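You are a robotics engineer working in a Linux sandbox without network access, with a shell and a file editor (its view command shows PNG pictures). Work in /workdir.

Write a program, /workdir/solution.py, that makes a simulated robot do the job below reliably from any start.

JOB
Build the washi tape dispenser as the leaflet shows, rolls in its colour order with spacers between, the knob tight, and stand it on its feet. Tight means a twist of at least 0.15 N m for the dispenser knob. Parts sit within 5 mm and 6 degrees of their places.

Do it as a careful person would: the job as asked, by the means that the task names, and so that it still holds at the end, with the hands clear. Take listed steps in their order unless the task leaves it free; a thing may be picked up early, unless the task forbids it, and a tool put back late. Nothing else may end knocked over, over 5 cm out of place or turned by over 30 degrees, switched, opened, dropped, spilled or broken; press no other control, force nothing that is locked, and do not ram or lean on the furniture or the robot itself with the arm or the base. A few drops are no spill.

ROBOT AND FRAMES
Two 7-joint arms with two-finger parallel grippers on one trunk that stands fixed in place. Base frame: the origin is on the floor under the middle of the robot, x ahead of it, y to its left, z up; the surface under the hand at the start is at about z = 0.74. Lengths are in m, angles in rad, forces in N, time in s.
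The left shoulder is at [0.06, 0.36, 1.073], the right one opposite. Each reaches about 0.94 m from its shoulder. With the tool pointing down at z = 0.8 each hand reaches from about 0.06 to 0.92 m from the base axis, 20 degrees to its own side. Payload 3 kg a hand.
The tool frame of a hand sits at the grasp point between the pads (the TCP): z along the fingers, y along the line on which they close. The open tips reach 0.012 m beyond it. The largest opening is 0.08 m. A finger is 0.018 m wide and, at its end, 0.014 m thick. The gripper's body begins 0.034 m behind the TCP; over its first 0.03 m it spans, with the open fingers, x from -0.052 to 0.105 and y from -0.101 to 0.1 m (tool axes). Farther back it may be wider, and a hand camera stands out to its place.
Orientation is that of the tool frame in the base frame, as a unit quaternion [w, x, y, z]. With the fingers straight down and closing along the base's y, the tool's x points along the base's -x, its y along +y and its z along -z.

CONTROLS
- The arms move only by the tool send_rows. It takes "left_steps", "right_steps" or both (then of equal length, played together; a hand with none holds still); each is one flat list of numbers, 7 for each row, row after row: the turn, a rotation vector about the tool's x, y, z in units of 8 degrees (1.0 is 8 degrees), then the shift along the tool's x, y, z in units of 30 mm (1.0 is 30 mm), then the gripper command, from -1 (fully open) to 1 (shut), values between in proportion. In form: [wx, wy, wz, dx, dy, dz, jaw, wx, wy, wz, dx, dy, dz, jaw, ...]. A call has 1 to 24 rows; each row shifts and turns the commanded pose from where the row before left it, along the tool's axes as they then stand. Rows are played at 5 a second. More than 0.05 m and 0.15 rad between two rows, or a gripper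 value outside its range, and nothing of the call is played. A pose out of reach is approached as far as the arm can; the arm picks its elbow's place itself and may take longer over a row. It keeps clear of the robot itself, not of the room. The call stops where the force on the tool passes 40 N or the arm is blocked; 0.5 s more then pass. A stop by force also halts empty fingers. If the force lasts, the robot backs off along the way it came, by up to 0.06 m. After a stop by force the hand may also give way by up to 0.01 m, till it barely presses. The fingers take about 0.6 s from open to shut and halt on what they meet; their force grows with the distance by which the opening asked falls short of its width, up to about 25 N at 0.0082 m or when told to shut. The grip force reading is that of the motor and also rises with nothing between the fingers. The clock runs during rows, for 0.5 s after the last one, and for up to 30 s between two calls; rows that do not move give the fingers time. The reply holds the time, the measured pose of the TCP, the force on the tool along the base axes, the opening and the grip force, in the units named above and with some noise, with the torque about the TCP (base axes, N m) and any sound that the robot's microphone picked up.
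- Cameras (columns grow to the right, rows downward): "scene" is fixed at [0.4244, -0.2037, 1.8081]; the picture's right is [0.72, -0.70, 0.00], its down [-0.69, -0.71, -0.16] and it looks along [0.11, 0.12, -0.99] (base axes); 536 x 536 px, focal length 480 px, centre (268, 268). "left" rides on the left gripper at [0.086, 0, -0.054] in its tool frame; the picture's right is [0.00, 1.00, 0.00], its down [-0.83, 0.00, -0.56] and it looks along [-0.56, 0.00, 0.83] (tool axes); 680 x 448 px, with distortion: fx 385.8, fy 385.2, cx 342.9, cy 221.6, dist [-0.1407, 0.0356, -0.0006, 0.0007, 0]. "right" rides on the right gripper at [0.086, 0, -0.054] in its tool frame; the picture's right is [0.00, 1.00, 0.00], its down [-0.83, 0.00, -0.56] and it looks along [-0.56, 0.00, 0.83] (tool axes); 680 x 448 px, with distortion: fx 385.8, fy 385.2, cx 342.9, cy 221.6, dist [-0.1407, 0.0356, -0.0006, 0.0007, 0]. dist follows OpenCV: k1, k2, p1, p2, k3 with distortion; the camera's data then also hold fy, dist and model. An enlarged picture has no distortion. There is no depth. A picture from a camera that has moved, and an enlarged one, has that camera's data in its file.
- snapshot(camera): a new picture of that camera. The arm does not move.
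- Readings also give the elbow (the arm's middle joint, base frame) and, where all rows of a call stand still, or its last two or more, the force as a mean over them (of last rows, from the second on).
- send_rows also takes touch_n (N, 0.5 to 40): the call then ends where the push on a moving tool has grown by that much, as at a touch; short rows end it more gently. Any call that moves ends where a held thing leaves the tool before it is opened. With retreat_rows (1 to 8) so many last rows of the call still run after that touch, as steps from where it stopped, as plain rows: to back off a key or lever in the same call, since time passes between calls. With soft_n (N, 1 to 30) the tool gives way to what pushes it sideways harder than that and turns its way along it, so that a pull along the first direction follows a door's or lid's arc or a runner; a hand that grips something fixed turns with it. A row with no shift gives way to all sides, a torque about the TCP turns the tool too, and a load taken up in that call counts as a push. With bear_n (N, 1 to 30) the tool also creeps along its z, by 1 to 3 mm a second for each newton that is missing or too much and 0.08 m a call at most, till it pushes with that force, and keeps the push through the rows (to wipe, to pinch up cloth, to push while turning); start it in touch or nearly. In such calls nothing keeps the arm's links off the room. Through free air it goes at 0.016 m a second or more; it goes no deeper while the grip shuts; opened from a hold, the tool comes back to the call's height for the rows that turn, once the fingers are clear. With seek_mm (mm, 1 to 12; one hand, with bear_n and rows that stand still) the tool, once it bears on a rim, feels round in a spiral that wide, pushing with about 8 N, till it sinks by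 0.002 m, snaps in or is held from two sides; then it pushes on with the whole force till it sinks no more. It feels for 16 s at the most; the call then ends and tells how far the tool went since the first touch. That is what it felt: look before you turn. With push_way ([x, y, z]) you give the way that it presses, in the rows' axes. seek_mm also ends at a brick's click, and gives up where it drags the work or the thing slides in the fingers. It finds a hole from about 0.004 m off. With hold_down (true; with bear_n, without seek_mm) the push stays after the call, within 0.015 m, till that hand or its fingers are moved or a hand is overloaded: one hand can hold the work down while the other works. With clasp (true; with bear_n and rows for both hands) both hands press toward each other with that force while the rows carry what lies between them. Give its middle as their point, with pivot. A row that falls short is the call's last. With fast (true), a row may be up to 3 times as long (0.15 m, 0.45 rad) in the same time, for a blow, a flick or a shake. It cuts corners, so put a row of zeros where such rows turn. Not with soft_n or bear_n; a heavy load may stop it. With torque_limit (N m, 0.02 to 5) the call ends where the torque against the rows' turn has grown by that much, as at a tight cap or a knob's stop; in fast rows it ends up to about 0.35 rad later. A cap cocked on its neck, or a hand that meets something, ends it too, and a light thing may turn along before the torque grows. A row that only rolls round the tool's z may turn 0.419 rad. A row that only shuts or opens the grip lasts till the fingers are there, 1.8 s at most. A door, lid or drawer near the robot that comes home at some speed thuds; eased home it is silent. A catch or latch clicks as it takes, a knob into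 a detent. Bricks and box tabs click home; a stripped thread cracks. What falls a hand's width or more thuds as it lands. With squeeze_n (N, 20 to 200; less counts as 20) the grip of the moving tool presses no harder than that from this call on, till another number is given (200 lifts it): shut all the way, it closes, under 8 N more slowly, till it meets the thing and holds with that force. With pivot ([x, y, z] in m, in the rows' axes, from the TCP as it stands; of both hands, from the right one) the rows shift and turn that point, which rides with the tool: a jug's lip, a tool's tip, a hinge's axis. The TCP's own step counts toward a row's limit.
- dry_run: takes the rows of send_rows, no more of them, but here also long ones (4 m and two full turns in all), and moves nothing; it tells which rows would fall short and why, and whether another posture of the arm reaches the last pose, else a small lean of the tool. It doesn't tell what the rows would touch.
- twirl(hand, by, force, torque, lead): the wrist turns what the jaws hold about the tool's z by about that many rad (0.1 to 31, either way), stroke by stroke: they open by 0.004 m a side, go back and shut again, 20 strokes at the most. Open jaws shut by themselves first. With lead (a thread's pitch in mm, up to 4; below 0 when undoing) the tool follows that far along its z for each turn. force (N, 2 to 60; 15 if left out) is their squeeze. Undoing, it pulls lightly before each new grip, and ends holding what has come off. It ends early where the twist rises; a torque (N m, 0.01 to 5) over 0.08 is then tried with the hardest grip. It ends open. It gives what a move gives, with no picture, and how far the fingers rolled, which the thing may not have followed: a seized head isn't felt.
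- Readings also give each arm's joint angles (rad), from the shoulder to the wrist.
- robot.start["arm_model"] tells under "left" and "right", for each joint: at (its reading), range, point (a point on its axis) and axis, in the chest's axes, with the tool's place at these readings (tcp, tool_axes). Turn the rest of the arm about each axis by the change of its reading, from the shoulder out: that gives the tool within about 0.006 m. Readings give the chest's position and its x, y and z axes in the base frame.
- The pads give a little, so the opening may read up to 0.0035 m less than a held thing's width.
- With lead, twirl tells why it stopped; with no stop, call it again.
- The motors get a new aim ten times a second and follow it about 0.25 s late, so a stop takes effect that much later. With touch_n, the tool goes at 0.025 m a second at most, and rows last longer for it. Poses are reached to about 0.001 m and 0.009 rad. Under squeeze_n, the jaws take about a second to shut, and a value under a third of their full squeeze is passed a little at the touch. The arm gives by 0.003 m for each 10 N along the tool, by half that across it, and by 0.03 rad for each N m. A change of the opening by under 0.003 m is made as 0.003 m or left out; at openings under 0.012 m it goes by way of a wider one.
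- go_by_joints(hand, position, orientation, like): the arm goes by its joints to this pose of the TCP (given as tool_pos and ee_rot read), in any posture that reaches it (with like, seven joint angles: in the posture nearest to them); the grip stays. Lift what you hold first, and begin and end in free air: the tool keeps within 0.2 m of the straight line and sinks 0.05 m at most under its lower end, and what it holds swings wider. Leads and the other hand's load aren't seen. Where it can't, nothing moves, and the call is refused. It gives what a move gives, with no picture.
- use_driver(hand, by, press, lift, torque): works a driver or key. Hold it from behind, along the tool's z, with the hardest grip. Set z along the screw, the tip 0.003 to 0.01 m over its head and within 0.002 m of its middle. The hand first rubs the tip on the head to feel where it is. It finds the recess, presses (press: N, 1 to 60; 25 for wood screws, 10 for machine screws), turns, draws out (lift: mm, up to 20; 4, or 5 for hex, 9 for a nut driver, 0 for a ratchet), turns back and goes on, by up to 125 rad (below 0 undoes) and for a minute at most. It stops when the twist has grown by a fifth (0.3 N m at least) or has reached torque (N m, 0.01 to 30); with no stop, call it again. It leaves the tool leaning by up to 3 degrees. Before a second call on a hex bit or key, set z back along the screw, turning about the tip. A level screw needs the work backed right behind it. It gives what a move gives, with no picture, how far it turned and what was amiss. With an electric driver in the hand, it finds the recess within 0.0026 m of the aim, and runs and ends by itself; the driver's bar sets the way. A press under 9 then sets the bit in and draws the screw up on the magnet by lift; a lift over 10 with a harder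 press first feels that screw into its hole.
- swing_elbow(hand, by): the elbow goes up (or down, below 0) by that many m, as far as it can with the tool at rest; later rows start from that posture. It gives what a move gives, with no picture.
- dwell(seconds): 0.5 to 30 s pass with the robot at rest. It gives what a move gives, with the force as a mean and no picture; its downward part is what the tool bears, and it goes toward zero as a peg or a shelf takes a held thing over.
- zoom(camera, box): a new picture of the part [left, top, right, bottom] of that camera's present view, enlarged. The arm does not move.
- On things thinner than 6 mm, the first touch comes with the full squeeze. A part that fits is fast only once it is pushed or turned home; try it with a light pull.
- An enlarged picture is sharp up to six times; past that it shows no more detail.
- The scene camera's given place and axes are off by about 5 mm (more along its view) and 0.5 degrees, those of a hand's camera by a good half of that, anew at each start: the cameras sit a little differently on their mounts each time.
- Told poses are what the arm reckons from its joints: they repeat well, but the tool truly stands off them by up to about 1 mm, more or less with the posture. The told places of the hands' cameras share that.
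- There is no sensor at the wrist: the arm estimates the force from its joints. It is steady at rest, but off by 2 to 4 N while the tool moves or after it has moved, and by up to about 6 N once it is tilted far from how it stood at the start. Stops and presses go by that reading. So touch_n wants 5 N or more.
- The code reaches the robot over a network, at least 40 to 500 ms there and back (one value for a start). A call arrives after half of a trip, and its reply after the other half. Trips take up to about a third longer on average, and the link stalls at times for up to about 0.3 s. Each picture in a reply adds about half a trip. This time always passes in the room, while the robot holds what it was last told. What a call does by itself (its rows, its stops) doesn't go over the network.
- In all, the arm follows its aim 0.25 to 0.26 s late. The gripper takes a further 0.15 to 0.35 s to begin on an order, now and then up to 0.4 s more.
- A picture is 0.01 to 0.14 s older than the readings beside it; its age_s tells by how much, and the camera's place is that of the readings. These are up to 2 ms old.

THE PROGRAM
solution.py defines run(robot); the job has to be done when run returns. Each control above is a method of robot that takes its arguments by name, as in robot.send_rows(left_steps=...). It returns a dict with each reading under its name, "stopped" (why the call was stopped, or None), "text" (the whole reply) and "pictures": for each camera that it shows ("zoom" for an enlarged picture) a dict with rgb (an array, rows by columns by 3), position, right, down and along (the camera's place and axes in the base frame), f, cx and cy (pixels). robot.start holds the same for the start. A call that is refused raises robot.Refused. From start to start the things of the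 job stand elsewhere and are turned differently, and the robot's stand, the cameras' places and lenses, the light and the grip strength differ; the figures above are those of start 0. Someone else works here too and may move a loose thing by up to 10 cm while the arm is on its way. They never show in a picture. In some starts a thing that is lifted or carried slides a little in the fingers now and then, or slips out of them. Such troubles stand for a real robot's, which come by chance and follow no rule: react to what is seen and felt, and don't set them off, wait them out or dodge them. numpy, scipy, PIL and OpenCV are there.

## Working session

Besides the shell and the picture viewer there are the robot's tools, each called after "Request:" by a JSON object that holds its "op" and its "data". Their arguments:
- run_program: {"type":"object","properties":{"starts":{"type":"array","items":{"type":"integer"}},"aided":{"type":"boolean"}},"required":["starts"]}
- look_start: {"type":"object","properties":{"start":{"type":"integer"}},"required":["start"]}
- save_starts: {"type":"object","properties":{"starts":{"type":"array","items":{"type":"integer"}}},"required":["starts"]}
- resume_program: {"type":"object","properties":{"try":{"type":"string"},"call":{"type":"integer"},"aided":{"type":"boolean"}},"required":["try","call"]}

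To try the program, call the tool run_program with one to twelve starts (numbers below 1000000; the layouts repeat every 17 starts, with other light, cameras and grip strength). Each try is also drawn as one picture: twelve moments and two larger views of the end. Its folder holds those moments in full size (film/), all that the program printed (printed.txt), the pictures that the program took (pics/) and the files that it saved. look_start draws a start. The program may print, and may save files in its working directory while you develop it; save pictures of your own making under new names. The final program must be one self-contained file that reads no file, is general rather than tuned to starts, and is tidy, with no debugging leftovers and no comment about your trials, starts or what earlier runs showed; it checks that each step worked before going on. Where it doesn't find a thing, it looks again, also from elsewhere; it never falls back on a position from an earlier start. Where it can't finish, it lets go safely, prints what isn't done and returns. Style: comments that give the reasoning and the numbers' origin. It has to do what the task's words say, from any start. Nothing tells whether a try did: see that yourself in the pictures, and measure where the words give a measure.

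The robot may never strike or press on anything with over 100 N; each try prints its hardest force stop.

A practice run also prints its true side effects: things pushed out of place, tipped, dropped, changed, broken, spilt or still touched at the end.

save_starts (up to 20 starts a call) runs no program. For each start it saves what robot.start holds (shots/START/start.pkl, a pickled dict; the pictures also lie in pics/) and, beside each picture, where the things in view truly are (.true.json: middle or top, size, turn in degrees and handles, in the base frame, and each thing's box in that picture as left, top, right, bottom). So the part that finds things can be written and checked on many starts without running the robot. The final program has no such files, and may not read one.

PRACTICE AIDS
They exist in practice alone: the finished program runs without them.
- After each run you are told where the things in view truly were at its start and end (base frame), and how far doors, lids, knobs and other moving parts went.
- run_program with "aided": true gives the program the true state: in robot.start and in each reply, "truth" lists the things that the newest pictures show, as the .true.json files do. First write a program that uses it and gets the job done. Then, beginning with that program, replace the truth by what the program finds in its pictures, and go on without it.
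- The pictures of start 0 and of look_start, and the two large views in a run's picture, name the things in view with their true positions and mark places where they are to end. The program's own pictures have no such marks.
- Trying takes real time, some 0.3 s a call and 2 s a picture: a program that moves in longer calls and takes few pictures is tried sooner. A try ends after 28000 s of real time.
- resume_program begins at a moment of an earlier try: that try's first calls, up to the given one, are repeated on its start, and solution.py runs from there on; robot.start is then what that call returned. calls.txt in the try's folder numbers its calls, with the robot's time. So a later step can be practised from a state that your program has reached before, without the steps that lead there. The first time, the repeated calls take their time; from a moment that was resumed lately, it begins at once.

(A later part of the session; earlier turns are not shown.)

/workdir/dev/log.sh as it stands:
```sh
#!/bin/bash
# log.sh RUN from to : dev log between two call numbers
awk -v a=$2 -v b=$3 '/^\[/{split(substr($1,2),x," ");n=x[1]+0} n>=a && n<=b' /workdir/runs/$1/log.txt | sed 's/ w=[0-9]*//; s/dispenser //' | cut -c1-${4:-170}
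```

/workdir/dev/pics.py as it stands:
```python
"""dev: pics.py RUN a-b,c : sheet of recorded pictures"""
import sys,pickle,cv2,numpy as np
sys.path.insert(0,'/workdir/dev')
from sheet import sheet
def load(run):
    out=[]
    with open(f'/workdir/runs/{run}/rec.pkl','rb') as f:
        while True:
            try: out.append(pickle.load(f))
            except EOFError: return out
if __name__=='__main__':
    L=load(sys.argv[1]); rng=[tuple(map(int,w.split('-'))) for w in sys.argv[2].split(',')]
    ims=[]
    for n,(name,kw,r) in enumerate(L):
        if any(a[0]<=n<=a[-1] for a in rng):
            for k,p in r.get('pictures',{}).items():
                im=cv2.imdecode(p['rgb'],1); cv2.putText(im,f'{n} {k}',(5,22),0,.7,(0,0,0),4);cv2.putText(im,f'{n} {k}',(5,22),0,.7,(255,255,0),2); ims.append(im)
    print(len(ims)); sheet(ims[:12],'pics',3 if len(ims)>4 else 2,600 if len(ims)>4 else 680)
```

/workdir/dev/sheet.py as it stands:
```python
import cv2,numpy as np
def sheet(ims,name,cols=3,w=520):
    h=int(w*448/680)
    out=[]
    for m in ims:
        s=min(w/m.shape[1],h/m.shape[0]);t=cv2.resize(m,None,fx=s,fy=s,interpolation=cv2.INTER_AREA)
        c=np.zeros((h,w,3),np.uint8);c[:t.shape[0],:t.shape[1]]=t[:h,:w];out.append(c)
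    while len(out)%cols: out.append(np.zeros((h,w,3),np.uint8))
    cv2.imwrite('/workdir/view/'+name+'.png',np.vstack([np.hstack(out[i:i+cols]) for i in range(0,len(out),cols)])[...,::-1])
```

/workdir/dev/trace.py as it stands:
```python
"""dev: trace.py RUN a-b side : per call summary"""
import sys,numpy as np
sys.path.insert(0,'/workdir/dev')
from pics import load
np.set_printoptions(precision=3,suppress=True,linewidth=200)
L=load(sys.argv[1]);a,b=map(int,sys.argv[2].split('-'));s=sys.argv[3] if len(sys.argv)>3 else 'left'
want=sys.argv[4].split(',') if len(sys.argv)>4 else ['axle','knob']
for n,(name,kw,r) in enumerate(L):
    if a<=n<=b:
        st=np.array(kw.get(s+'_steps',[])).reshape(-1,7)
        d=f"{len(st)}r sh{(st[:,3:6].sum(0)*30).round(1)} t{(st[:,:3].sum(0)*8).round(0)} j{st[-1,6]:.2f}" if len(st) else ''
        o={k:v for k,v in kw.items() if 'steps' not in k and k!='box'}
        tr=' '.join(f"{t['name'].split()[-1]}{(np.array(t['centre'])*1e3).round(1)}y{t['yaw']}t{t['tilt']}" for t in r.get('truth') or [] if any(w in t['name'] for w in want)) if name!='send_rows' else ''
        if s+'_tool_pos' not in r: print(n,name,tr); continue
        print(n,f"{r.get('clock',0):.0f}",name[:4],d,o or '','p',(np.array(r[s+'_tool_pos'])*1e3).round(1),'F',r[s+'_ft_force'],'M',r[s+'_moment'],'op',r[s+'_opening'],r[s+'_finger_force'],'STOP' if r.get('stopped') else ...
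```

Request:
{"op": "run_program", "data": {"starts": [1,3,4,8], "aided": true}}

```text
start 1: the program ran to its end; ended at 766 s after 372 calls; force stops 0; side effects: none; picture: runs/021_start1/film.png
truly, at the start (base frame, m): dispenser axle middle [0.556, 0.09, 0.808], turned 51.0 degrees; pink washi roll middle [0.586, 0.367, 0.751], turned -85.0 degrees; spacer disc middle [0.529, -0.088, 0.753], turned -96.0 degrees; orange washi roll middle [0.499, 0.44, 0.751], turned -85.0 degrees; spacer disc middle [0.521, -0.167, 0.753], turned -96.0 degrees; yellow washi roll middle [0.593, 0.288, 0.751], turned -85.0 degrees; spacer disc middle [0.513, -0.247, 0.753], turned -96.0 degrees; green washi roll middle [0.514, 0.28, 0.751], turned -85.0 degrees; spacer disc middle [0.609, -0.096, 0.753], turned -96.0 degrees; blue washi roll middle [0.579, 0.447, 0.751], turned -85.0 degrees; spacer disc middle [0.601, -0.175, 0.753], turned -96.0 degrees; purple washi roll middle [0.506, 0.36, 0.751], turned -85.0 degrees; tape rail middle [0.663, 0.425, 0.809], turned -85.0 degrees; dispenser side middle [0.683, -0.179, 0.756], turned 174.0 degrees; dispenser knob middle [0.672, 0.33, 0.753], turned -85.0 degrees; grey tape tray middle [0.588, 0.368, 0.757], turned -85.0 degrees
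truly, at the end (base frame, m): dispenser axle middle [0.516, 0.139, 0.808], turned -87.0 degrees; pink washi roll middle [0.529, 0.142, 0.756], turned -86.0 degrees; spacer disc middle [0.529, 0.142, 0.765], turned -53.0 degrees; orange washi roll middle [0.529, 0.143, 0.774], turned -159.0 degrees; spacer disc middle [0.529, 0.142, 0.801], turned -26.0 degrees; yellow washi roll middle [0.529, 0.142, 0.792], turned -71.0 degrees; spacer disc middle [0.529, 0.142, 0.837], turned 11.0 degrees; green washi roll middle [0.529, 0.142, 0.81], turned -79.0 degrees; spacer disc middle [0.529, 0.142, 0.783], turned -55.0 degrees; blue washi roll middle [0.529, 0.142, 0.828], turned -67.0 degrees; spacer disc middle [0.529, 0.142, 0.819], turned 7.0 degrees; purple washi roll middle [0.529, 0.142, 0.846], turned -102.0 degrees; tape rail middle [0.486, 0.132, 0.802], turned -79.0 degrees; dispenser side middle [0.599, 0.029, 0.744], turned -111.0 degrees; dispenser knob middle [0.672, 0.33, 0.753], turned -85.0 degrees; green spacer tray middle [0.603, -0.176, 0.746], turned -96.0 degrees
[0 t=0] wall 16:48:12
[65 t=128] Trying again to fit the spacer 1: DROPPED at [0.5571 0.012  0.9299].
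[65 t=128] Trying again to fit the spacer 1: the part has slipped out of the fingers.
[99 t=235] Trying again to fit the orange roll: DROPPED at [0.5359 0.3066 0.9305].
[99 t=235] Trying again to fit the orange roll: the part has slipped out of the fingers.
[122 t=282] Trying again to fit the spacer 2: DROPPED at [0.5862 0.093  0.9305].
[122 t=282] Trying again to fit the spacer 2: the part has slipped out of the fingers.
[192 t=417] Trying again to fit the spacer 4: DROPPED at [0.5794 0.0738 0.9292].
[193 t=418] Trying again to fit the spacer 4: the part has slipped out of the fingers.
[238 t=507] Trying again to fit the spacer 5: DROPPED at [0.5851 0.0521 0.9303].
[238 t=507] Trying again to fit the spacer 5: the part has slipped out of the fingers.
[281 t=592] Trying again to fit the rail: DROPPED at [0.6648 0.4234 1.0045].
[281 t=592] Trying again to fit the rail: the part has slipped out of the fingers.
[315 t=656] Trying again to fit the side: DROPPED at [0.5795 0.0857 1.0038].
[315 t=656] Trying again to fit the side: the part has slipped out of the fingers.
[347 t=735] Trying again to fit the side: the seat cannot be made out.
[351 t=738] Trying again to fit the side: the seat cannot be made out.
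[355 t=741] Trying again to fit the side: the seat cannot be made out.
[359 t=744] Trying again to fit the side: the seat cannot be made out.
[363 t=748] Trying again to fit the side: the seat cannot be made out.
[367 t=750] Stopped: the seat cannot be made out. Not done: fit the side; fit the knob; tighten the knob; stand the dispenser on its feet.
[372 t=766] end wall 17:10:33

start 3: the program ran to its end; ended at 519 s after 283 calls; force stops 0; side effects: none; picture: runs/021_start3/film.png
truly, at the start (base frame, m): dispenser axle middle [0.724, 0.018, 0.808], turned -32.0 degrees; pink washi roll middle [0.698, 0.225, 0.751], turned -90.0 degrees; spacer disc middle [0.634, -0.233, 0.753], turned -94.0 degrees; orange washi roll middle [0.618, 0.305, 0.751], turned -90.0 degrees; spacer disc middle [0.629, -0.313, 0.753], turned -94.0 degrees; yellow washi roll middle [0.698, 0.145, 0.751], turned -90.0 degrees; spacer disc middle [0.624, -0.392, 0.753], turned -94.0 degrees; green washi roll middle [0.618, 0.145, 0.751], turned -90.0 degrees; spacer disc middle [0.714, -0.238, 0.753], turned -94.0 degrees; blue washi roll middle [0.698, 0.305, 0.751], turned -90.0 degrees; spacer disc middle [0.709, -0.318, 0.753], turned -94.0 degrees; purple washi roll middle [0.618, 0.225, 0.751], turned -90.0 degrees; tape rail middle [0.78, 0.275, 0.809], turned -90.0 degrees; dispenser side middle [0.791, -0.319, 0.756], turned 176.0 degrees; dispenser knob middle [0.78, 0.18, 0.753], turned -90.0 degrees; green spacer tray middle [0.711, -0.318, 0.746], turned -94.0 degrees
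truly, at the end (base frame, m): dispenser axle middle [0.637, -0.046, 0.808], turned -99.0 degrees; pink washi roll middle [0.65, -0.046, 0.756], turned -69.0 degrees; spacer disc middle [0.651, -0.046, 0.765], turned 91.0 degrees; orange washi roll middle [0.626, 0.218, 0.766], turned -88.0 degrees; spacer disc middle [0.627, -0.313, 0.753], turned -93.0 degrees; yellow washi roll middle [0.698, 0.145, 0.751], turned -90.0 degrees; spacer disc middle [0.622, -0.393, 0.753], turned -93.0 degrees; green washi roll middle [0.618, 0.145, 0.751], turned -90.0 degrees; spacer disc middle [0.712, -0.238, 0.753], turned -93.0 degrees; blue washi roll middle [0.698, 0.305, 0.751], turned -90.0 degrees; spacer disc middle [0.707, -0.318, 0.753], turned -94.0 degrees; purple washi roll middle [0.618, 0.225, 0.751], turned -90.0 degrees; tape rail middle [0.78, 0.275, 0.809], turned -90.0 degrees; dispenser side middle [0.789, -0.318, 0.756], turned 176.0 degrees; dispenser knob middle [0.78, 0.18, 0.753], turned -90.0 degrees; grey tape tray middle [0.7, 0.225, 0.757], turned -90.0 degrees
[0 t=0] wall 16:48:12
[50 t=87] Trying again to fit the pink roll: DROPPED at [ 0.6561 -0.0535  0.9292].
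[51 t=88] Trying again to fit the pink roll: the part has slipped out of the fingers.
[102 t=170] Trying again to fit the spacer 1: DROPPED at [ 0.6395 -0.1361  0.9295].
[103 t=171] Trying again to fit the spacer 1: the part has slipped out of the fingers.
[110 t=188] Trying again to fit the spacer 1: the fingers did not get hold of the part.
[132 t=231] Trying again to fit the orange roll: DROPPED at [0.6383 0.113  0.9294].
[133 t=232] Trying again to fit the orange roll: the part has slipped out of the fingers.
[156 t=273] Trying again to fit the orange roll: the part does not stay where it is seen.
[181 t=321] Trying again to fit the orange roll: the part does not stay where it is seen.
[206 t=369] Trying again to fit the orange roll: the part does not stay where it is seen.
[231 t=418] Trying again to fit the orange roll: the part does not stay where it is seen.
[256 t=467] Trying again to fit the orange roll: the part does not stay where it is seen.
[281 t=514] Stopped: the part does not stay where it is seen. Not done: fit the orange roll; fit the spacer 2; fit the yellow roll; fit the spacer 3; fit the green roll; fit the spacer 4; fit the blue roll; fit the spacer 5; fit the purple roll; fit the rail; fit the side; fit the knob; tighten the knob; stand the dispenser on its feet.
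[283 t=519] end wall 17:02:49

start 4: the program ran to its end; ended at 1179 s after 555 calls; force stops 0; side effects: none; picture: runs/021_start4/film.png
truly, at the start (base frame, m): dispenser axle middle [0.747, 0.001, 0.808], turned -6.0 degrees; pink washi roll middle [0.709, 0.261, 0.751], turned -108.0 degrees; spacer disc middle [0.634, -0.18, 0.753], turned -91.0 degrees; orange washi roll middle [0.657, 0.362, 0.751], turned -108.0 degrees; spacer disc middle [0.633, -0.26, 0.753], turned -91.0 degrees; yellow washi roll middle [0.684, 0.185, 0.751], turned -108.0 degrees; spacer disc middle [0.632, -0.34, 0.753], turned -91.0 degrees; green washi roll middle [0.608, 0.21, 0.751], turned -108.0 degrees; spacer disc middle [0.714, -0.181, 0.753], turned -91.0 degrees; blue washi roll middle [0.733, 0.337, 0.751], turned -108.0 degrees; spacer disc middle [0.713, -0.261, 0.753], turned -91.0 degrees; purple washi roll middle [0.632, 0.286, 0.751], turned -108.0 degrees; tape rail middle [0.802, 0.284, 0.809], turned -108.0 degrees; dispenser side middle [0.795, -0.257, 0.756], turned 179.0 degrees; dispenser knob middle [0.773, 0.193, 0.753], turned -108.0 degrees; grey tape tray middle [0.71, 0.261, 0.757], turned -108.0 degrees
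truly, at the end (base frame, m): dispenser axle middle [0.674, 0.008, 0.768], turned -135.0 degrees; pink washi roll middle [0.725, 0.023, 0.769], turned 121.0 degrees; spacer disc middle [0.717, 0.019, 0.769], turned -59.0 degrees; orange washi roll middle [0.709, 0.014, 0.77], turned 121.0 degrees; spacer disc middle [0.686, 0.0, 0.77], turned -59.0 degrees; yellow washi roll middle [0.694, 0.005, 0.77], turned 121.0 degrees; spacer disc middle [0.655, -0.018, 0.77], turned -59.0 degrees; green washi roll middle [0.678, -0.004, 0.77], turned -60.0 degrees; spacer disc middle [0.702, 0.01, 0.77], turned -60.0 degrees; blue washi roll middle [0.663, -0.013, 0.77], turned 122.0 degrees; spacer disc middle [0.671, -0.009, 0.77], turned -59.0 degrees; purple washi roll middle [0.647, -0.022, 0.77], turned 121.0 degrees; tape rail middle [0.663, 0.038, 0.762], turned -63.0 degrees; dispenser side middle [0.629, -0.019, 0.769], turned 138.0 degrees; dispenser knob middle [0.624, -0.036, 0.771], turned 121.0 degrees; green spacer tray middle [0.715, -0.261, 0.746], turned -91.0 degrees
[0 t=0] wall 16:48:13
[50 t=95] Trying again to fit the pink roll: DROPPED at [0.7084 0.2612 0.9302].
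[50 t=95] Trying again to fit the pink roll: the part has slipped out of the fingers.
[73 t=141] Trying again to fit the spacer 1: DROPPED at [0.6908 0.0064 0.9298].
[74 t=142] Trying again to fit the spacer 1: the part has slipped out of the fingers.
[113 t=264] Trying again to fit the orange roll: DROPPED at [0.6579 0.3292 0.9303].
[113 t=264] Trying again to fit the orange roll: the part has slipped out of the fingers.
[149 t=332] Trying again to fit the yellow roll: DROPPED at [ 0.6794 -0.0117  0.9288].
[150 t=332] Trying again to fit the yellow roll: the part has slipped out of the fingers.
[182 t=399] Trying again to fit the spacer 3: DROPPED at [ 0.6548 -0.1517  0.9301].
[182 t=399] Trying again to fit the spacer 3: the part has slipped out of the fingers.
[205 t=443] Trying again to fit the green roll: DROPPED at [0.6313 0.1504 0.9296].
[206 t=444] Trying again to fit the green roll: the part has slipped out of the fingers.
[229 t=486] Trying again to fit the spacer 4: DROPPED at [ 0.7091 -0.2347  0.9302].
[229 t=486] Trying again to fit the spacer 4: the part has slipped out of the fingers.
[258 t=548] Trying again to fit the blue roll: DROPPED at [0.6843 0.0987 0.9293].
[259 t=548] Trying again to fit the blue roll: the part has slipped out of the fingers.
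[282 t=591] Trying again to fit the spacer 5: DROPPED at [ 0.6669 -0.063   0.9295].
[283 t=592] Trying again to fit the spacer 5: the part has slipped out of the fingers.
[321 t=711] Trying again to fit the purple roll: DROPPED at [0.65   0.1891 0.9302].
[321 t=711] Trying again to fit the purple roll: the part has slipped out of the fingers.
[343 t=750] Trying again to fit the rail: DROPPED at [0.8023 0.2828 1.006 ].
[343 t=750] Trying again to fit the rail: the part has slipped out of the fingers.
[359 t=781] Trying again to fit the rail: the part cannot be made out in the fingers.
[370 t=804] Trying again to fit the rail: the part cannot be made out in the fingers.
[399 t=855] Trying again to fit the side: DROPPED at [ 0.7521 -0.1615  0.9572].
[399 t=855] Trying again to fit the side: the part has slipped out of the fingers.
[431 t=929] Trying again to fit the knob: DROPPED at [0.7426 0.11   0.929 ].
[432 t=930] Trying again to fit the knob: the part has slipped out of the fingers.
[555 t=1179] end wall 17:35:13

start 8: the program ran to its end; ended at 258 s after 142 calls; force stops 0; side effects: none; picture: runs/021_start8/film.png
truly, at the start (base frame, m): dispenser axle middle [0.776, -0.058, 0.808], turned -32.0 degrees; pink washi roll middle [0.707, 0.215, 0.751], turned -92.0 degrees; spacer disc middle [0.617, -0.231, 0.753], turned -97.0 degrees; orange washi roll middle [0.63, 0.297, 0.751], turned -92.0 degrees; spacer disc middle [0.608, -0.311, 0.753], turned -97.0 degrees; yellow washi roll middle [0.705, 0.135, 0.751], turned -92.0 degrees; spacer disc middle [0.598, -0.39, 0.753], turned -97.0 degrees; green washi roll middle [0.625, 0.137, 0.751], turned -92.0 degrees; spacer disc middle [0.697, -0.241, 0.753], turned -97.0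 degrees; blue washi roll middle [0.71, 0.295, 0.751], turned -92.0 degrees; spacer disc middle [0.687, -0.32, 0.753], turned -97.0 degrees; purple washi roll middle [0.627, 0.217, 0.751], turned -92.0 degrees; tape rail middle [0.791, 0.262, 0.809], turned -92.0 degrees; dispenser side middle [0.769, -0.325, 0.756], turned 173.0 degrees; dispenser knob middle [0.788, 0.167, 0.753], turned -92.0 degrees; green spacer tray middle [0.689, -0.32, 0.746], turned -97.0 degrees
truly, at the end (base frame, m): dispenser axle middle [0.636, -0.054, 0.808], turned -99.0 degrees; pink washi roll middle [0.649, -0.054, 0.756], turned 180.0 degrees; spacer disc middle [0.649, -0.053, 0.765], turned -28.0 degrees; orange washi roll middle [0.649, -0.054, 0.774], turned 174.0 degrees; spacer disc middle [0.608, -0.311, 0.753], turned -97.0 degrees; yellow washi roll middle [0.705, 0.135, 0.751], turned -92.0 degrees; spacer disc middle [0.598, -0.39, 0.753], turned -97.0 degrees; spacer disc middle [0.698, -0.239, 0.753], turned -97.0 degrees; blue washi roll middle [0.71, 0.295, 0.751], turned -92.0 degrees; spacer disc middle [0.687, -0.32, 0.753], turned -97.0 degrees; tape rail middle [0.791, 0.262, 0.809], turned -92.0 degrees; dispenser side middle [0.769, -0.325, 0.756], turned 173.0 degrees; dispenser knob middle [0.788, 0.167, 0.753], turned -92.0 degrees; green spacer tray middle [0.689, -0.32, 0.746], turned -97.0 degrees; grey tape tray middle [0.709, 0.215, 0.757], turned -92.0 degrees
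[0 t=0] wall 16:48:13
[49 t=82] Trying again to fit the pink roll: the fingers did not get hold of the part.
[72 t=128] Trying again to fit the spacer 1: DROPPED at [ 0.6474 -0.0719  0.93  ].
[72 t=128] Trying again to fit the spacer 1: the part has slipped out of the fingers.
[138 t=246] Trying again to fit the spacer 2: DROPPED at [ 0.6965 -0.2401  0.9306].
[138 t=246] Trying again to fit the spacer 2: the part has slipped out of the fingers.
[141 t=249] Stopped: the spacer 2 is out of reach. Not done: fit the spacer 2; fit the yellow roll; fit the spacer 3; fit the green roll; fit the spacer 4; fit the blue roll; fit the spacer 5; fit the purple roll; fit the rail; fit the side; fit the knob; tighten the knob; stand the dispenser on its feet.
[142 t=258] end wall 16:55:10
```

```bash
cd /workdir && echo "== 8"; dev/log.sh 021_start8 44 54 200; dev/log.sh 021_start8 72 112 190 | grep -v "^      fit"; dev/log.sh 021_start8 136 142 200; echo "== 3"; dev/log.sh 021_start3 103 116 200| grep -v "^      fit";  dev/log.sh 021_start3 133 150 200
```

```text
== 8
[44 t=74] see_axle True [648.5 -52.6 740. ] yaw -10.2 tilt 0.0 true axle d=[-0.2 -0.4  0. ] yaw -100.0 tilt 0
[45 t=77] plan_grasp pink roll [706.4 214.7 744. ] yaw 0.0 tilt 0.0 left gap 0.0594 turn 10 (0, 0, 0) clear [ 8.5    22.3674]
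      fit look_again q=1.00 c=0.95 moved [ 1.4 -0.  -1.1]
   ! 49 ["stopped in row 4 (left hand): the force on the tool changed by as much as was asked; the commanded pose now lies on the row's line, as far along as the tool got"]
Trying again to fit the pink roll: the fingers did not get hold of the part.
[50 t=84] plan_grasp pink roll [707.9 214.7 742.9] yaw 0.0 tilt 0.0 left gap 0.0594 turn 30 (0, 0, 0) clear [ 7.3865 28.5184]
      fit look_again q=0.00 c=0.21 moved [-1.7  7.7  0.2]
[52 t=87] spot pink roll [697.  186.7 744. ] yaw 0.0 tilt 0.0 true pink washi roll d=[ 0.  -0.3  0.5] yaw -91.0 tilt 0
[52 t=87] choose_site [ 0.6492 -0.0539  0.74  ]
[52 t=87] plan_grasp pink roll [697.  186.7 744. ] yaw 0.0 tilt 0.0 left gap 0.0594 turn 70 (0, 0, 0) clear [ 5.4262 33.2   ]
[54 t=93] spot pink roll [697.4 186.7 744. ] yaw 0.0 tilt 0.0 true pink washi roll d=[ 0.4 -0.3  0.5] yaw -91.0 tilt 0
[78 t=136] see_axle True [648.8 -53.1 740. ] yaw -10.3 tilt 0.0 true axle d=[ 0.1 -0.8  0. ] yaw -100.0 tilt 0
[80 t=140] see_axle True [649.1 -52.6 740. ] yaw -10.7 tilt 0.0 true axle d=[ 0.5 -0.2  0. ] yaw -100.0 tilt 0
[80 t=140] is_seated spacer 1 False ======
[83 t=146] spot spacer 1 [646.2 -99.2 740. ] yaw -0.0 tilt 0.0 true spacer disc d=[ 2.2  0.8 -5.5] yaw -59.0 tilt 12
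[83 t=146] choose_site [ 0.6892 -0.0089  0.74  ]
[86 t=155] see_axle True [648.6 -52.4 740. ] yaw -10.5 tilt 0.0 true axle d=[-0.1 -0.1  0. ] yaw -100.0 tilt 0
[89 t=162] close left True 0.0285 F 1.7
[94 t=167] see_axle True [689.5  -9.1 740. ] yaw -5.5 tilt 0.0 true axle d=[0.9 0.1 0. ] yaw -95.0 tilt 0
[95 t=170] plan_grasp spacer 1 [646.2 -99.2 740. ] yaw -0.0 tilt 0.0 right gap 0.0655 turn 10 (0, 0, 0) clear [15.8339 19.8232]
[97 t=174] spot spacer 1 [ 645.7 -100.4  740. ] yaw -0.0 tilt 0.0 true spacer disc d=[-1.3 -0.4  0.5] yaw -65.0 tilt 0
[100 t=180] close right True 0.0486 F 3.3
[102 t=184] measure_held [-0.6  0.   6. ] axis [-0.6 -0.1] true spacer disc d=[-0.2  0.1 -0.7] yaw -14.0 tilt 0
[102 t=184] see_axle True [688.8  -9.4 740. ] yaw -5.1 tilt 0.0 true axle d=[ 0.1 -0.2  0. ] yaw -95.0 tilt 0
[103 t=186] correct err [ 0.22  0.27 -0.15]
[104 t=188] lower left 0.1 F 3.2
[107 t=192] is_seated spacer 1 True ======
[110 t=199] see_axle True [689.8  -9.2 740. ] yaw -5.6 tilt 0.0 true axle d=[ 1.1 -0.  -0. ] yaw -95.0 tilt 0
[136 t=241] close right True 0.0489 F 2.3
Trying again to fit the spacer 2: DROPPED at [ 0.6965 -0.2401  0.9306].
Trying again to fit the spacer 2: the part has slipped out of the fingers.
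[141 t=249] spot spacer 2 [ 921.8 -198.4  753.5] yaw 3.1 tilt 32.7 true side d=[153.6 126.6  -1.2] yaw 173.0 tilt 0
[141 t=249] choose_site [ 0.6492 -0.0539  0.74  ]
Stopped: the spacer 2 is out of reach. Not done: fit the spacer 2; fit the yellow roll; fit the spacer 3; fit the green roll; fit the spacer 4; fit the blue roll; fit the spacer 5; fit the purple roll
end wall 16:55:10
== 3
[106 t=174] spot spacer 1 [ 637.2 -184.   750.8] yaw -0.1 tilt 15.7 true spacer disc d=[0.2 0.6 0.2] yaw -57.0 tilt 17
[106 t=174] choose_site [ 0.6518 -0.0458  0.74  ]
[106 t=174] plan_grasp spacer 1 [ 637.2 -184.   750.8] yaw -0.1 tilt 15.7 right gap 0.0655 turn 0 (0, 0, 1) clear [ 0.     21.6635]
[108 t=183] spot spacer 1 [ 637.3 -183.8  751.2] yaw -0.3 tilt 16.8 true spacer disc d=[0.3 0.8 0.6] yaw -57.0 tilt 17
   ! 110 ["stopped in row 5 (right hand): the force on the tool changed by as much as was asked; the commanded pose now lies on the row's line, as far along as the tool got"]
Trying again to fit the spacer 1: the fingers did not get hold of the part.
[111 t=190] choose_site [ 0.6518 -0.0458  0.74  ]
[111 t=190] plan_grasp spacer 1 [ 637.3 -183.8  751.2] yaw -0.3 tilt 16.8 right gap 0.0655 turn 20 (0, 0, 1) clear [ 0.    21.682]
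[113 t=193] spot spacer 1 [ 637.4 -183.7  751.1] yaw -0.2 tilt 16.6 true spacer disc d=[0.4 0.9 0.6] yaw -57.0 tilt 17
[116 t=199] close right True 0.0483 F 4.3
[136 t=235] spot orange roll [638.8 219.5 744. ] yaw 0.3 tilt 0.0 true orange washi roll d=[ 12.8   1.5 -14.5] yaw -88.0 tilt 0
[136 t=235] choose_site [ 0.6518 -0.0458  0.74  ]
[136 t=235] plan_grasp orange roll [638.8 219.5 744. ] yaw 0.3 tilt 0.0 left gap 0.0594 turn 0 (0, 0, 0) clear [ 5.5 33.5]
[138 t=238] spot orange roll [628.5 218.2 757.3] yaw 0.1 tilt 0.4 true orange washi roll d=[ 2.5  0.1 -1.2] yaw -88.0 tilt 0
[138 t=238] choose_site [ 0.6518 -0.0458  0.74  ]
[138 t=238] plan_grasp orange roll [628.5 218.2 757.3] yaw 0.1 tilt 0.4 left gap 0.0594 turn -10 (0, 0, 0) clear [ 4.4342 46.7952]
[140 t=243] spot None
[142 t=246] spot orange roll [639.3 214.6 744. ] yaw 0.0 tilt 0.0 true orange washi roll d=[ 13.3  -3.4 -14.5] yaw -88.0 tilt 0
[142 t=246] choose_site [ 0.6518 -0.0458  0.74  ]
[142 t=246] plan_grasp orange roll [639.3 214.6 744. ] yaw 0.0 tilt 0.0 left gap 0.0594 turn 0 (0, 0, 0) clear [ 4.2327 33.5   ]
[144 t=251] spot None
[146 t=254] spot orange roll [638.7 215.2 744. ] yaw -0.0 tilt 0.0 true orange washi roll d=[ 12.7  -2.8 -14.5] yaw -88.0 tilt 0
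[146 t=254] choose_site [ 0.6518 -0.0458  0.74  ]
[146 t=254] plan_grasp orange roll [638.7 215.2 744. ] yaw -0.0 tilt 0.0 left gap 0.0594 turn 0 (0, 0, 0) clear [ 4.2978 33.5   ]
[148 t=258] spot None
[150 t=262] spot orange roll [638.4 215.1 744. ] yaw 0.1 tilt 0.0 true orange washi roll d=[ 12.4  -2.9 -14.5] yaw -88.0 tilt 0
[150 t=262] choose_site [ 0.6518 -0.0458  0.74  ]
[150 t=262] plan_grasp orange roll [638.4 215.1 744. ] yaw 0.1 tilt 0.0 left gap 0.0594 turn 0 (0, 0, 0) clear [ 4.0471 33.5   ]
```

```bash
cd /workdir && echo "== 1"; dev/log.sh 021_start1 315 352 200; echo "== 4"; dev/log.sh 021_start4 343 392 190; cat dev/replay.py | head -40
```

```text
== 1
[321 t=666] see_axle True [585.9  96.9 740. ] yaw -1.3 tilt 0.0 true axle d=[ 1.3 -1.8  0. ] yaw -90.0 tilt 0
      fit is_seated q=0.00 c=0.08 moved [ 0.6  0.4 -1.6]
      fit see_axle q=0.00 c=0.39 moved [-0.4  0.8  0. ]
[323 t=671] see_axle False [585.9  96.9 740. ] yaw -1.3 tilt 0.0 true axle d=[ 1.3 -1.8  0. ] yaw -90.0 tilt 0
      fit is_seated q=0.00 c=0.02 moved [ 0.6 -0.4  0.7]
[323 t=671] is_seated side False ======
[326 t=678] spot side [611.   25.2 740. ] yaw -21.2 tilt 0.0 true side d=[ 2.  -1.   0.5] yaw -111.0 tilt 0
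[326 t=678] choose_site [0.53 0.14 0.74]
      fit see_axle q=0.95 c=0.94 moved [ 0.1  0.2 -0.7]
[329 t=695] see_axle True [586.   97.1 740. ] yaw -0.8 tilt 0.0 true axle d=[ 1.5 -1.7  0. ] yaw -90.0 tilt 0
[332 t=702] close left True 0.0115 F 3.5
      fit see_axle q=0.95 c=0.91 moved [ 0.7 -0.1 -1.4]
[337 t=708] see_axle True [530.5 140.7 740. ] yaw 2.0 tilt 0.0 true axle d=[ 2.  -0.7  0. ] yaw -87.0 tilt 0
[338 t=712] plan_grasp side [611.   25.2 740. ] yaw -21.2 tilt 0.0 right gap 0.0720 turn 180 (0, 0, 0) clear [ 7.5   29.912]
[340 t=718] spot side [611.6  27.1 740. ] yaw -20.9 tilt 0.0 true side d=[2.6 0.8 0.5] yaw -111.0 tilt 0
[343 t=732] close right True 0.0553 F 1.8
      fit measure_held q=0.86 c=1.00 moved [0.5 0.7 1. ]
[345 t=735] measure_held [ 0.6 -0.7 -1.3] axis [ 0.6 -0.4] true side d=[2.4 1.5 1.6] yaw -89.0 tilt 0
      fit see_axle q=0.94 c=0.95 moved [-1.6  2.1 -0.1]
[345 t=735] see_axle True [528.8 142.8 740. ] yaw 2.5 tilt 0.0 true axle d=[ 0.4  1.3 -0. ] yaw -87.0 tilt 0
      fit close_up q=0.83 c=1.00 moved [-0.7 -0.2  0.1]
[346 t=735] close_up [528.2 142.7 740.1] yaw 2.5 tilt 0.0
      fit close_up q=0.61 c=0.54 moved [-0.3 -0.3  0.1]
Trying again to fit the side: the seat cannot be made out.
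      fit measure_held q=0.86 c=1.00 moved [-0.  0. -0.]
[349 t=738] measure_held [ 0.6 -0.7 -1.3] axis [ 0.6 -0.5] true side d=[3.3 1.  1.5] yaw -88.0 tilt 0
      fit see_axle q=0.95 c=0.92 moved [ 0.3 -0.3 -0.2]
[349 t=738] see_axle True [529.1 142.6 740. ] yaw 2.2 tilt 0.0 true axle d=[ 0.7  1.1 -0. ] yaw -87.0 tilt 0
      fit close_up q=0.82 c=1.00 moved [-0.2 -0.1  0. ]
[350 t=738] close_up [528.9 142.4 740. ] yaw 2.2 tilt 0.0
      fit close_up q=0.61 c=0.54 moved [ 0.3 -0.4 -0. ]
Trying again to fit the side: the seat cannot be made out.
      fit measure_held q=0.88 c=1.00 moved [-0.  0. -0.]
== 4
[346 t=753] spot rail [815.6 280.8 750.4] yaw 0.0 tilt 4.5 true tape rail d=[4.4 0.3 2.7] yaw -119.0 tilt 6
[346 t=753] plan_grasp rail [815.6 280.8 750.4] yaw 0.0 tilt 4.5 left gap 0.0290 turn -20 (0, 0, 0) clear [ 71.0189 117.0189]
[348 t=757] spot rail [802.8 281.7 744.3] yaw -0.4 tilt 6.1 true tape rail d=[ 2.2  0.1 -3.5] yaw -119.0 tilt 6
[351 t=766] close left True 0.0125 F 1.3
      fit measure_held q=0.56 c=0.74 moved [ 1.3 -0.7  2.7]
[356 t=776] correct err [-0.08 -0.07 -0.9 ]
Trying again to fit the rail: the part cannot be made out in the fingers.
[359 t=781] plan_grasp rail [802.8 281.7 744.3] yaw -0.4 tilt 6.1 left gap 0.0290 turn 20 (0, 0, 0) clear [ 64.7016 110.7016]
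[361 t=784] spot rail [805.6 289.9 744.3] yaw 0.1 tilt 5.9 true tape rail d=[ 1.3  1.3 -3.5] yaw -120.0 tilt 6
[364 t=791] close left True 0.0125 F 3.7
      fit measure_held q=0.38 c=0.89 moved [ 9.7  0.7 -3.9]
[367 t=799] correct err [-0.24 -0.41  0.8 ]
   ! 368 ["stopped in row 8 (left hand): the force on the tool changed by as much as was asked; the commanded pose now lies on the row's line, as far along as the tool got"]
Trying again to fit the rail: the part cannot be made out in the fingers.
[370 t=804] plan_grasp rail [805.6 289.9 744.3] yaw 0.1 tilt 5.9 left gap 0.0290 turn -20 (0, 0, 0) clear [ 64.736 110.736]
[372 t=806] spot rail [808.5 282.6 744. ] yaw 0.0 tilt 0.4 true tape rail d=[ 2.  -0.3 -3.5] yaw -119.0 tilt 0
[375 t=814] close left True 0.0125 F 1.3
      fit measure_held q=0.92 c=1.00 moved [-2.   0.2  2.6]
[377 t=818] measure_held [ 1.5  0.3 -2. ] axis [-0.2 -0.2] true tape rail d=[ 0.8  1.  -1.7] yaw -88.0 tilt 1
      fit see_axle q=0.99 c=0.92 moved [ 0.1  1.5 -0.3]
[377 t=818] see_axle True [683.7   1.9 740. ] yaw -5.0 tilt 0.0 true axle d=[1.1 2.  0. ] yaw -94.0 tilt 0
      fit measure_held q=0.90 c=0.95 moved [-0.1  0.   0.4]
[380 t=825] measure_held [ 2.1  0.4 -2.4] axis [ 0.3 -0.2] true tape rail d=[ 0.6  0.6 -1.1] yaw -88.0 tilt 0
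      fit close_up q=0.99 c=1.00 moved [-0.4 -0.8 -0.8]
[381 t=825] close_up [683.3   1.1 739.2] yaw -4.9 tilt 0.0
      fit measure_held q=0.89 c=0.93 moved [-0.1 -0.   0. ]
[383 t=827] measure_held [ 2.2  0.4 -2.4] axis [ 0.3 -0.2] true tape rail d=[-0.4  0.6 -0.7] yaw -88.0 tilt 0
[387 t=831] correct err [ 0.21 -0.25 -0.57]
[388 t=832] lower left 0.9 F 0.8
      fit is_seated q=0.98 c=0.89 moved [-0.5  0.4 -0.3]
[391 t=836] is_seated rail True ======
[392 t=839] plan_grasp side [ 796.9 -269.8  752. ] yaw -91.0 tilt 0.0 right gap 0.0720 turn 0 (0, 0, 0) clear [ 1.5 47.5]
      fit look_again q=0.95 c=1.00 moved [ 0.2  0.8 -0.9]
"""dev: replays a recorded run offline with the solution that made it (or the current sources) and shows fits.
usage: replay.py RUN filter(comma list of caller names or call numbers a-b) [cur] """
import sys,glob,re,os,io,contextlib
run_name=sys.argv[1]; want=sys.argv[2].split(',') if len(sys.argv)>2 else []
cur='cur' in sys.argv[3:]
if cur: src=''.join(open(f).read() for f in sorted(glob.glob('/workdir/src/[a-z]_*.py')))
else: src=open(f'/workdir/runs/{run_name}/solution.py').read()
open('/tmp/rep.py','w').write(src)
exec(compile(src,'/tmp/rep.py','exec'))
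sys.path.insert(0,'/workdir/dev')
from sheet import sheet
lib=open('/workdir/dev/lib.py').read(); exec(lib[lib.index('def overlay'):])
log=_load(f'/workdir/runs/{run_name}/rec.pkl')
_R[0]=_Recorder(None,log,10**6)
buf=io.StringIO()
try:
    with contextlib.redirect_stdout(sys.stdout if 'v' in sys.argv[3:] else buf): _run(_R[0])
except SystemExit as e: print(e)
rng=[tuple(map(int,w.split('-'))) for w in want if w[0].isdigit()]; names=[w for w in want if not w[0].isdigit()]
ims=[]
for n,caller,view,shape,fit,bl in _FITS:
    if names and caller not in names: continue
    if rng and not any(r[0]<=n<=r[-1] for r in rng): continue
    view.blockers=bl
    im=crop(view,shape,fit); cv2.putText(im,f'{n} {caller}',(5,im.shape[0]-8),0,.6,(0,0,0),4);cv2.putText(im,f'{n} {caller}',(5,im.shape[0]-8),0,.6,(255,255,0),1); ims.append(im)
print(len(ims),'fits')
if ims: sheet(ims[:12],'rep',3 if len(ims)>4 else 2,600)
```

```bash
cd /workdir && python dev/pics.py 021_start8 47,52,141 >/dev/null; cp view/pics.png view/a.png; python dev/pics.py 021_start1 346,347 > /dev/null; cp view/pics.png view/b.png; python dev/pics.py 021_start4 353,366 >/dev/null; python - <<'E'
import cv2,numpy as np
ims=[cv2.imread(f'/workdir/view/{n}.png') for n in ('a','b','pics')]
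ims=[cv2.resize(i,(1400,int(i.shape[0]*1400/i.shape[1]))) for i in ims]
print([i.shape for i in ims]); cv2.imwrite('/workdir/view/a.png',np.vstack(ims))
E
python dev/trace.py 021_start8 47-49 left tool_pos ft_force opening 2>&1 | tail -5
```

```text
[(922, 1400, 3), (461, 1400, 3), (461, 1400, 3)]
47 snapshot 
48 81 send 2r sh[-1.4  0.3 45.3] t[-0. -0. -0.] j-0.49  p [707.6 215.2 775.1] F [0.6, -0.6, -0.3] M [0.05, -0.07, 0.07] op 0.0591 0.0  
49 82 send 4r sh[ 0.   0.  15.5] t[-0. -0. -0.] j-0.49 {'touch_n': 10.0} p [707.9 214.9 771.4] F [0.4, -0.1, 0.2] M [0.07, 0.02, 0.03] op 0.0591 0.3 STOP 
```

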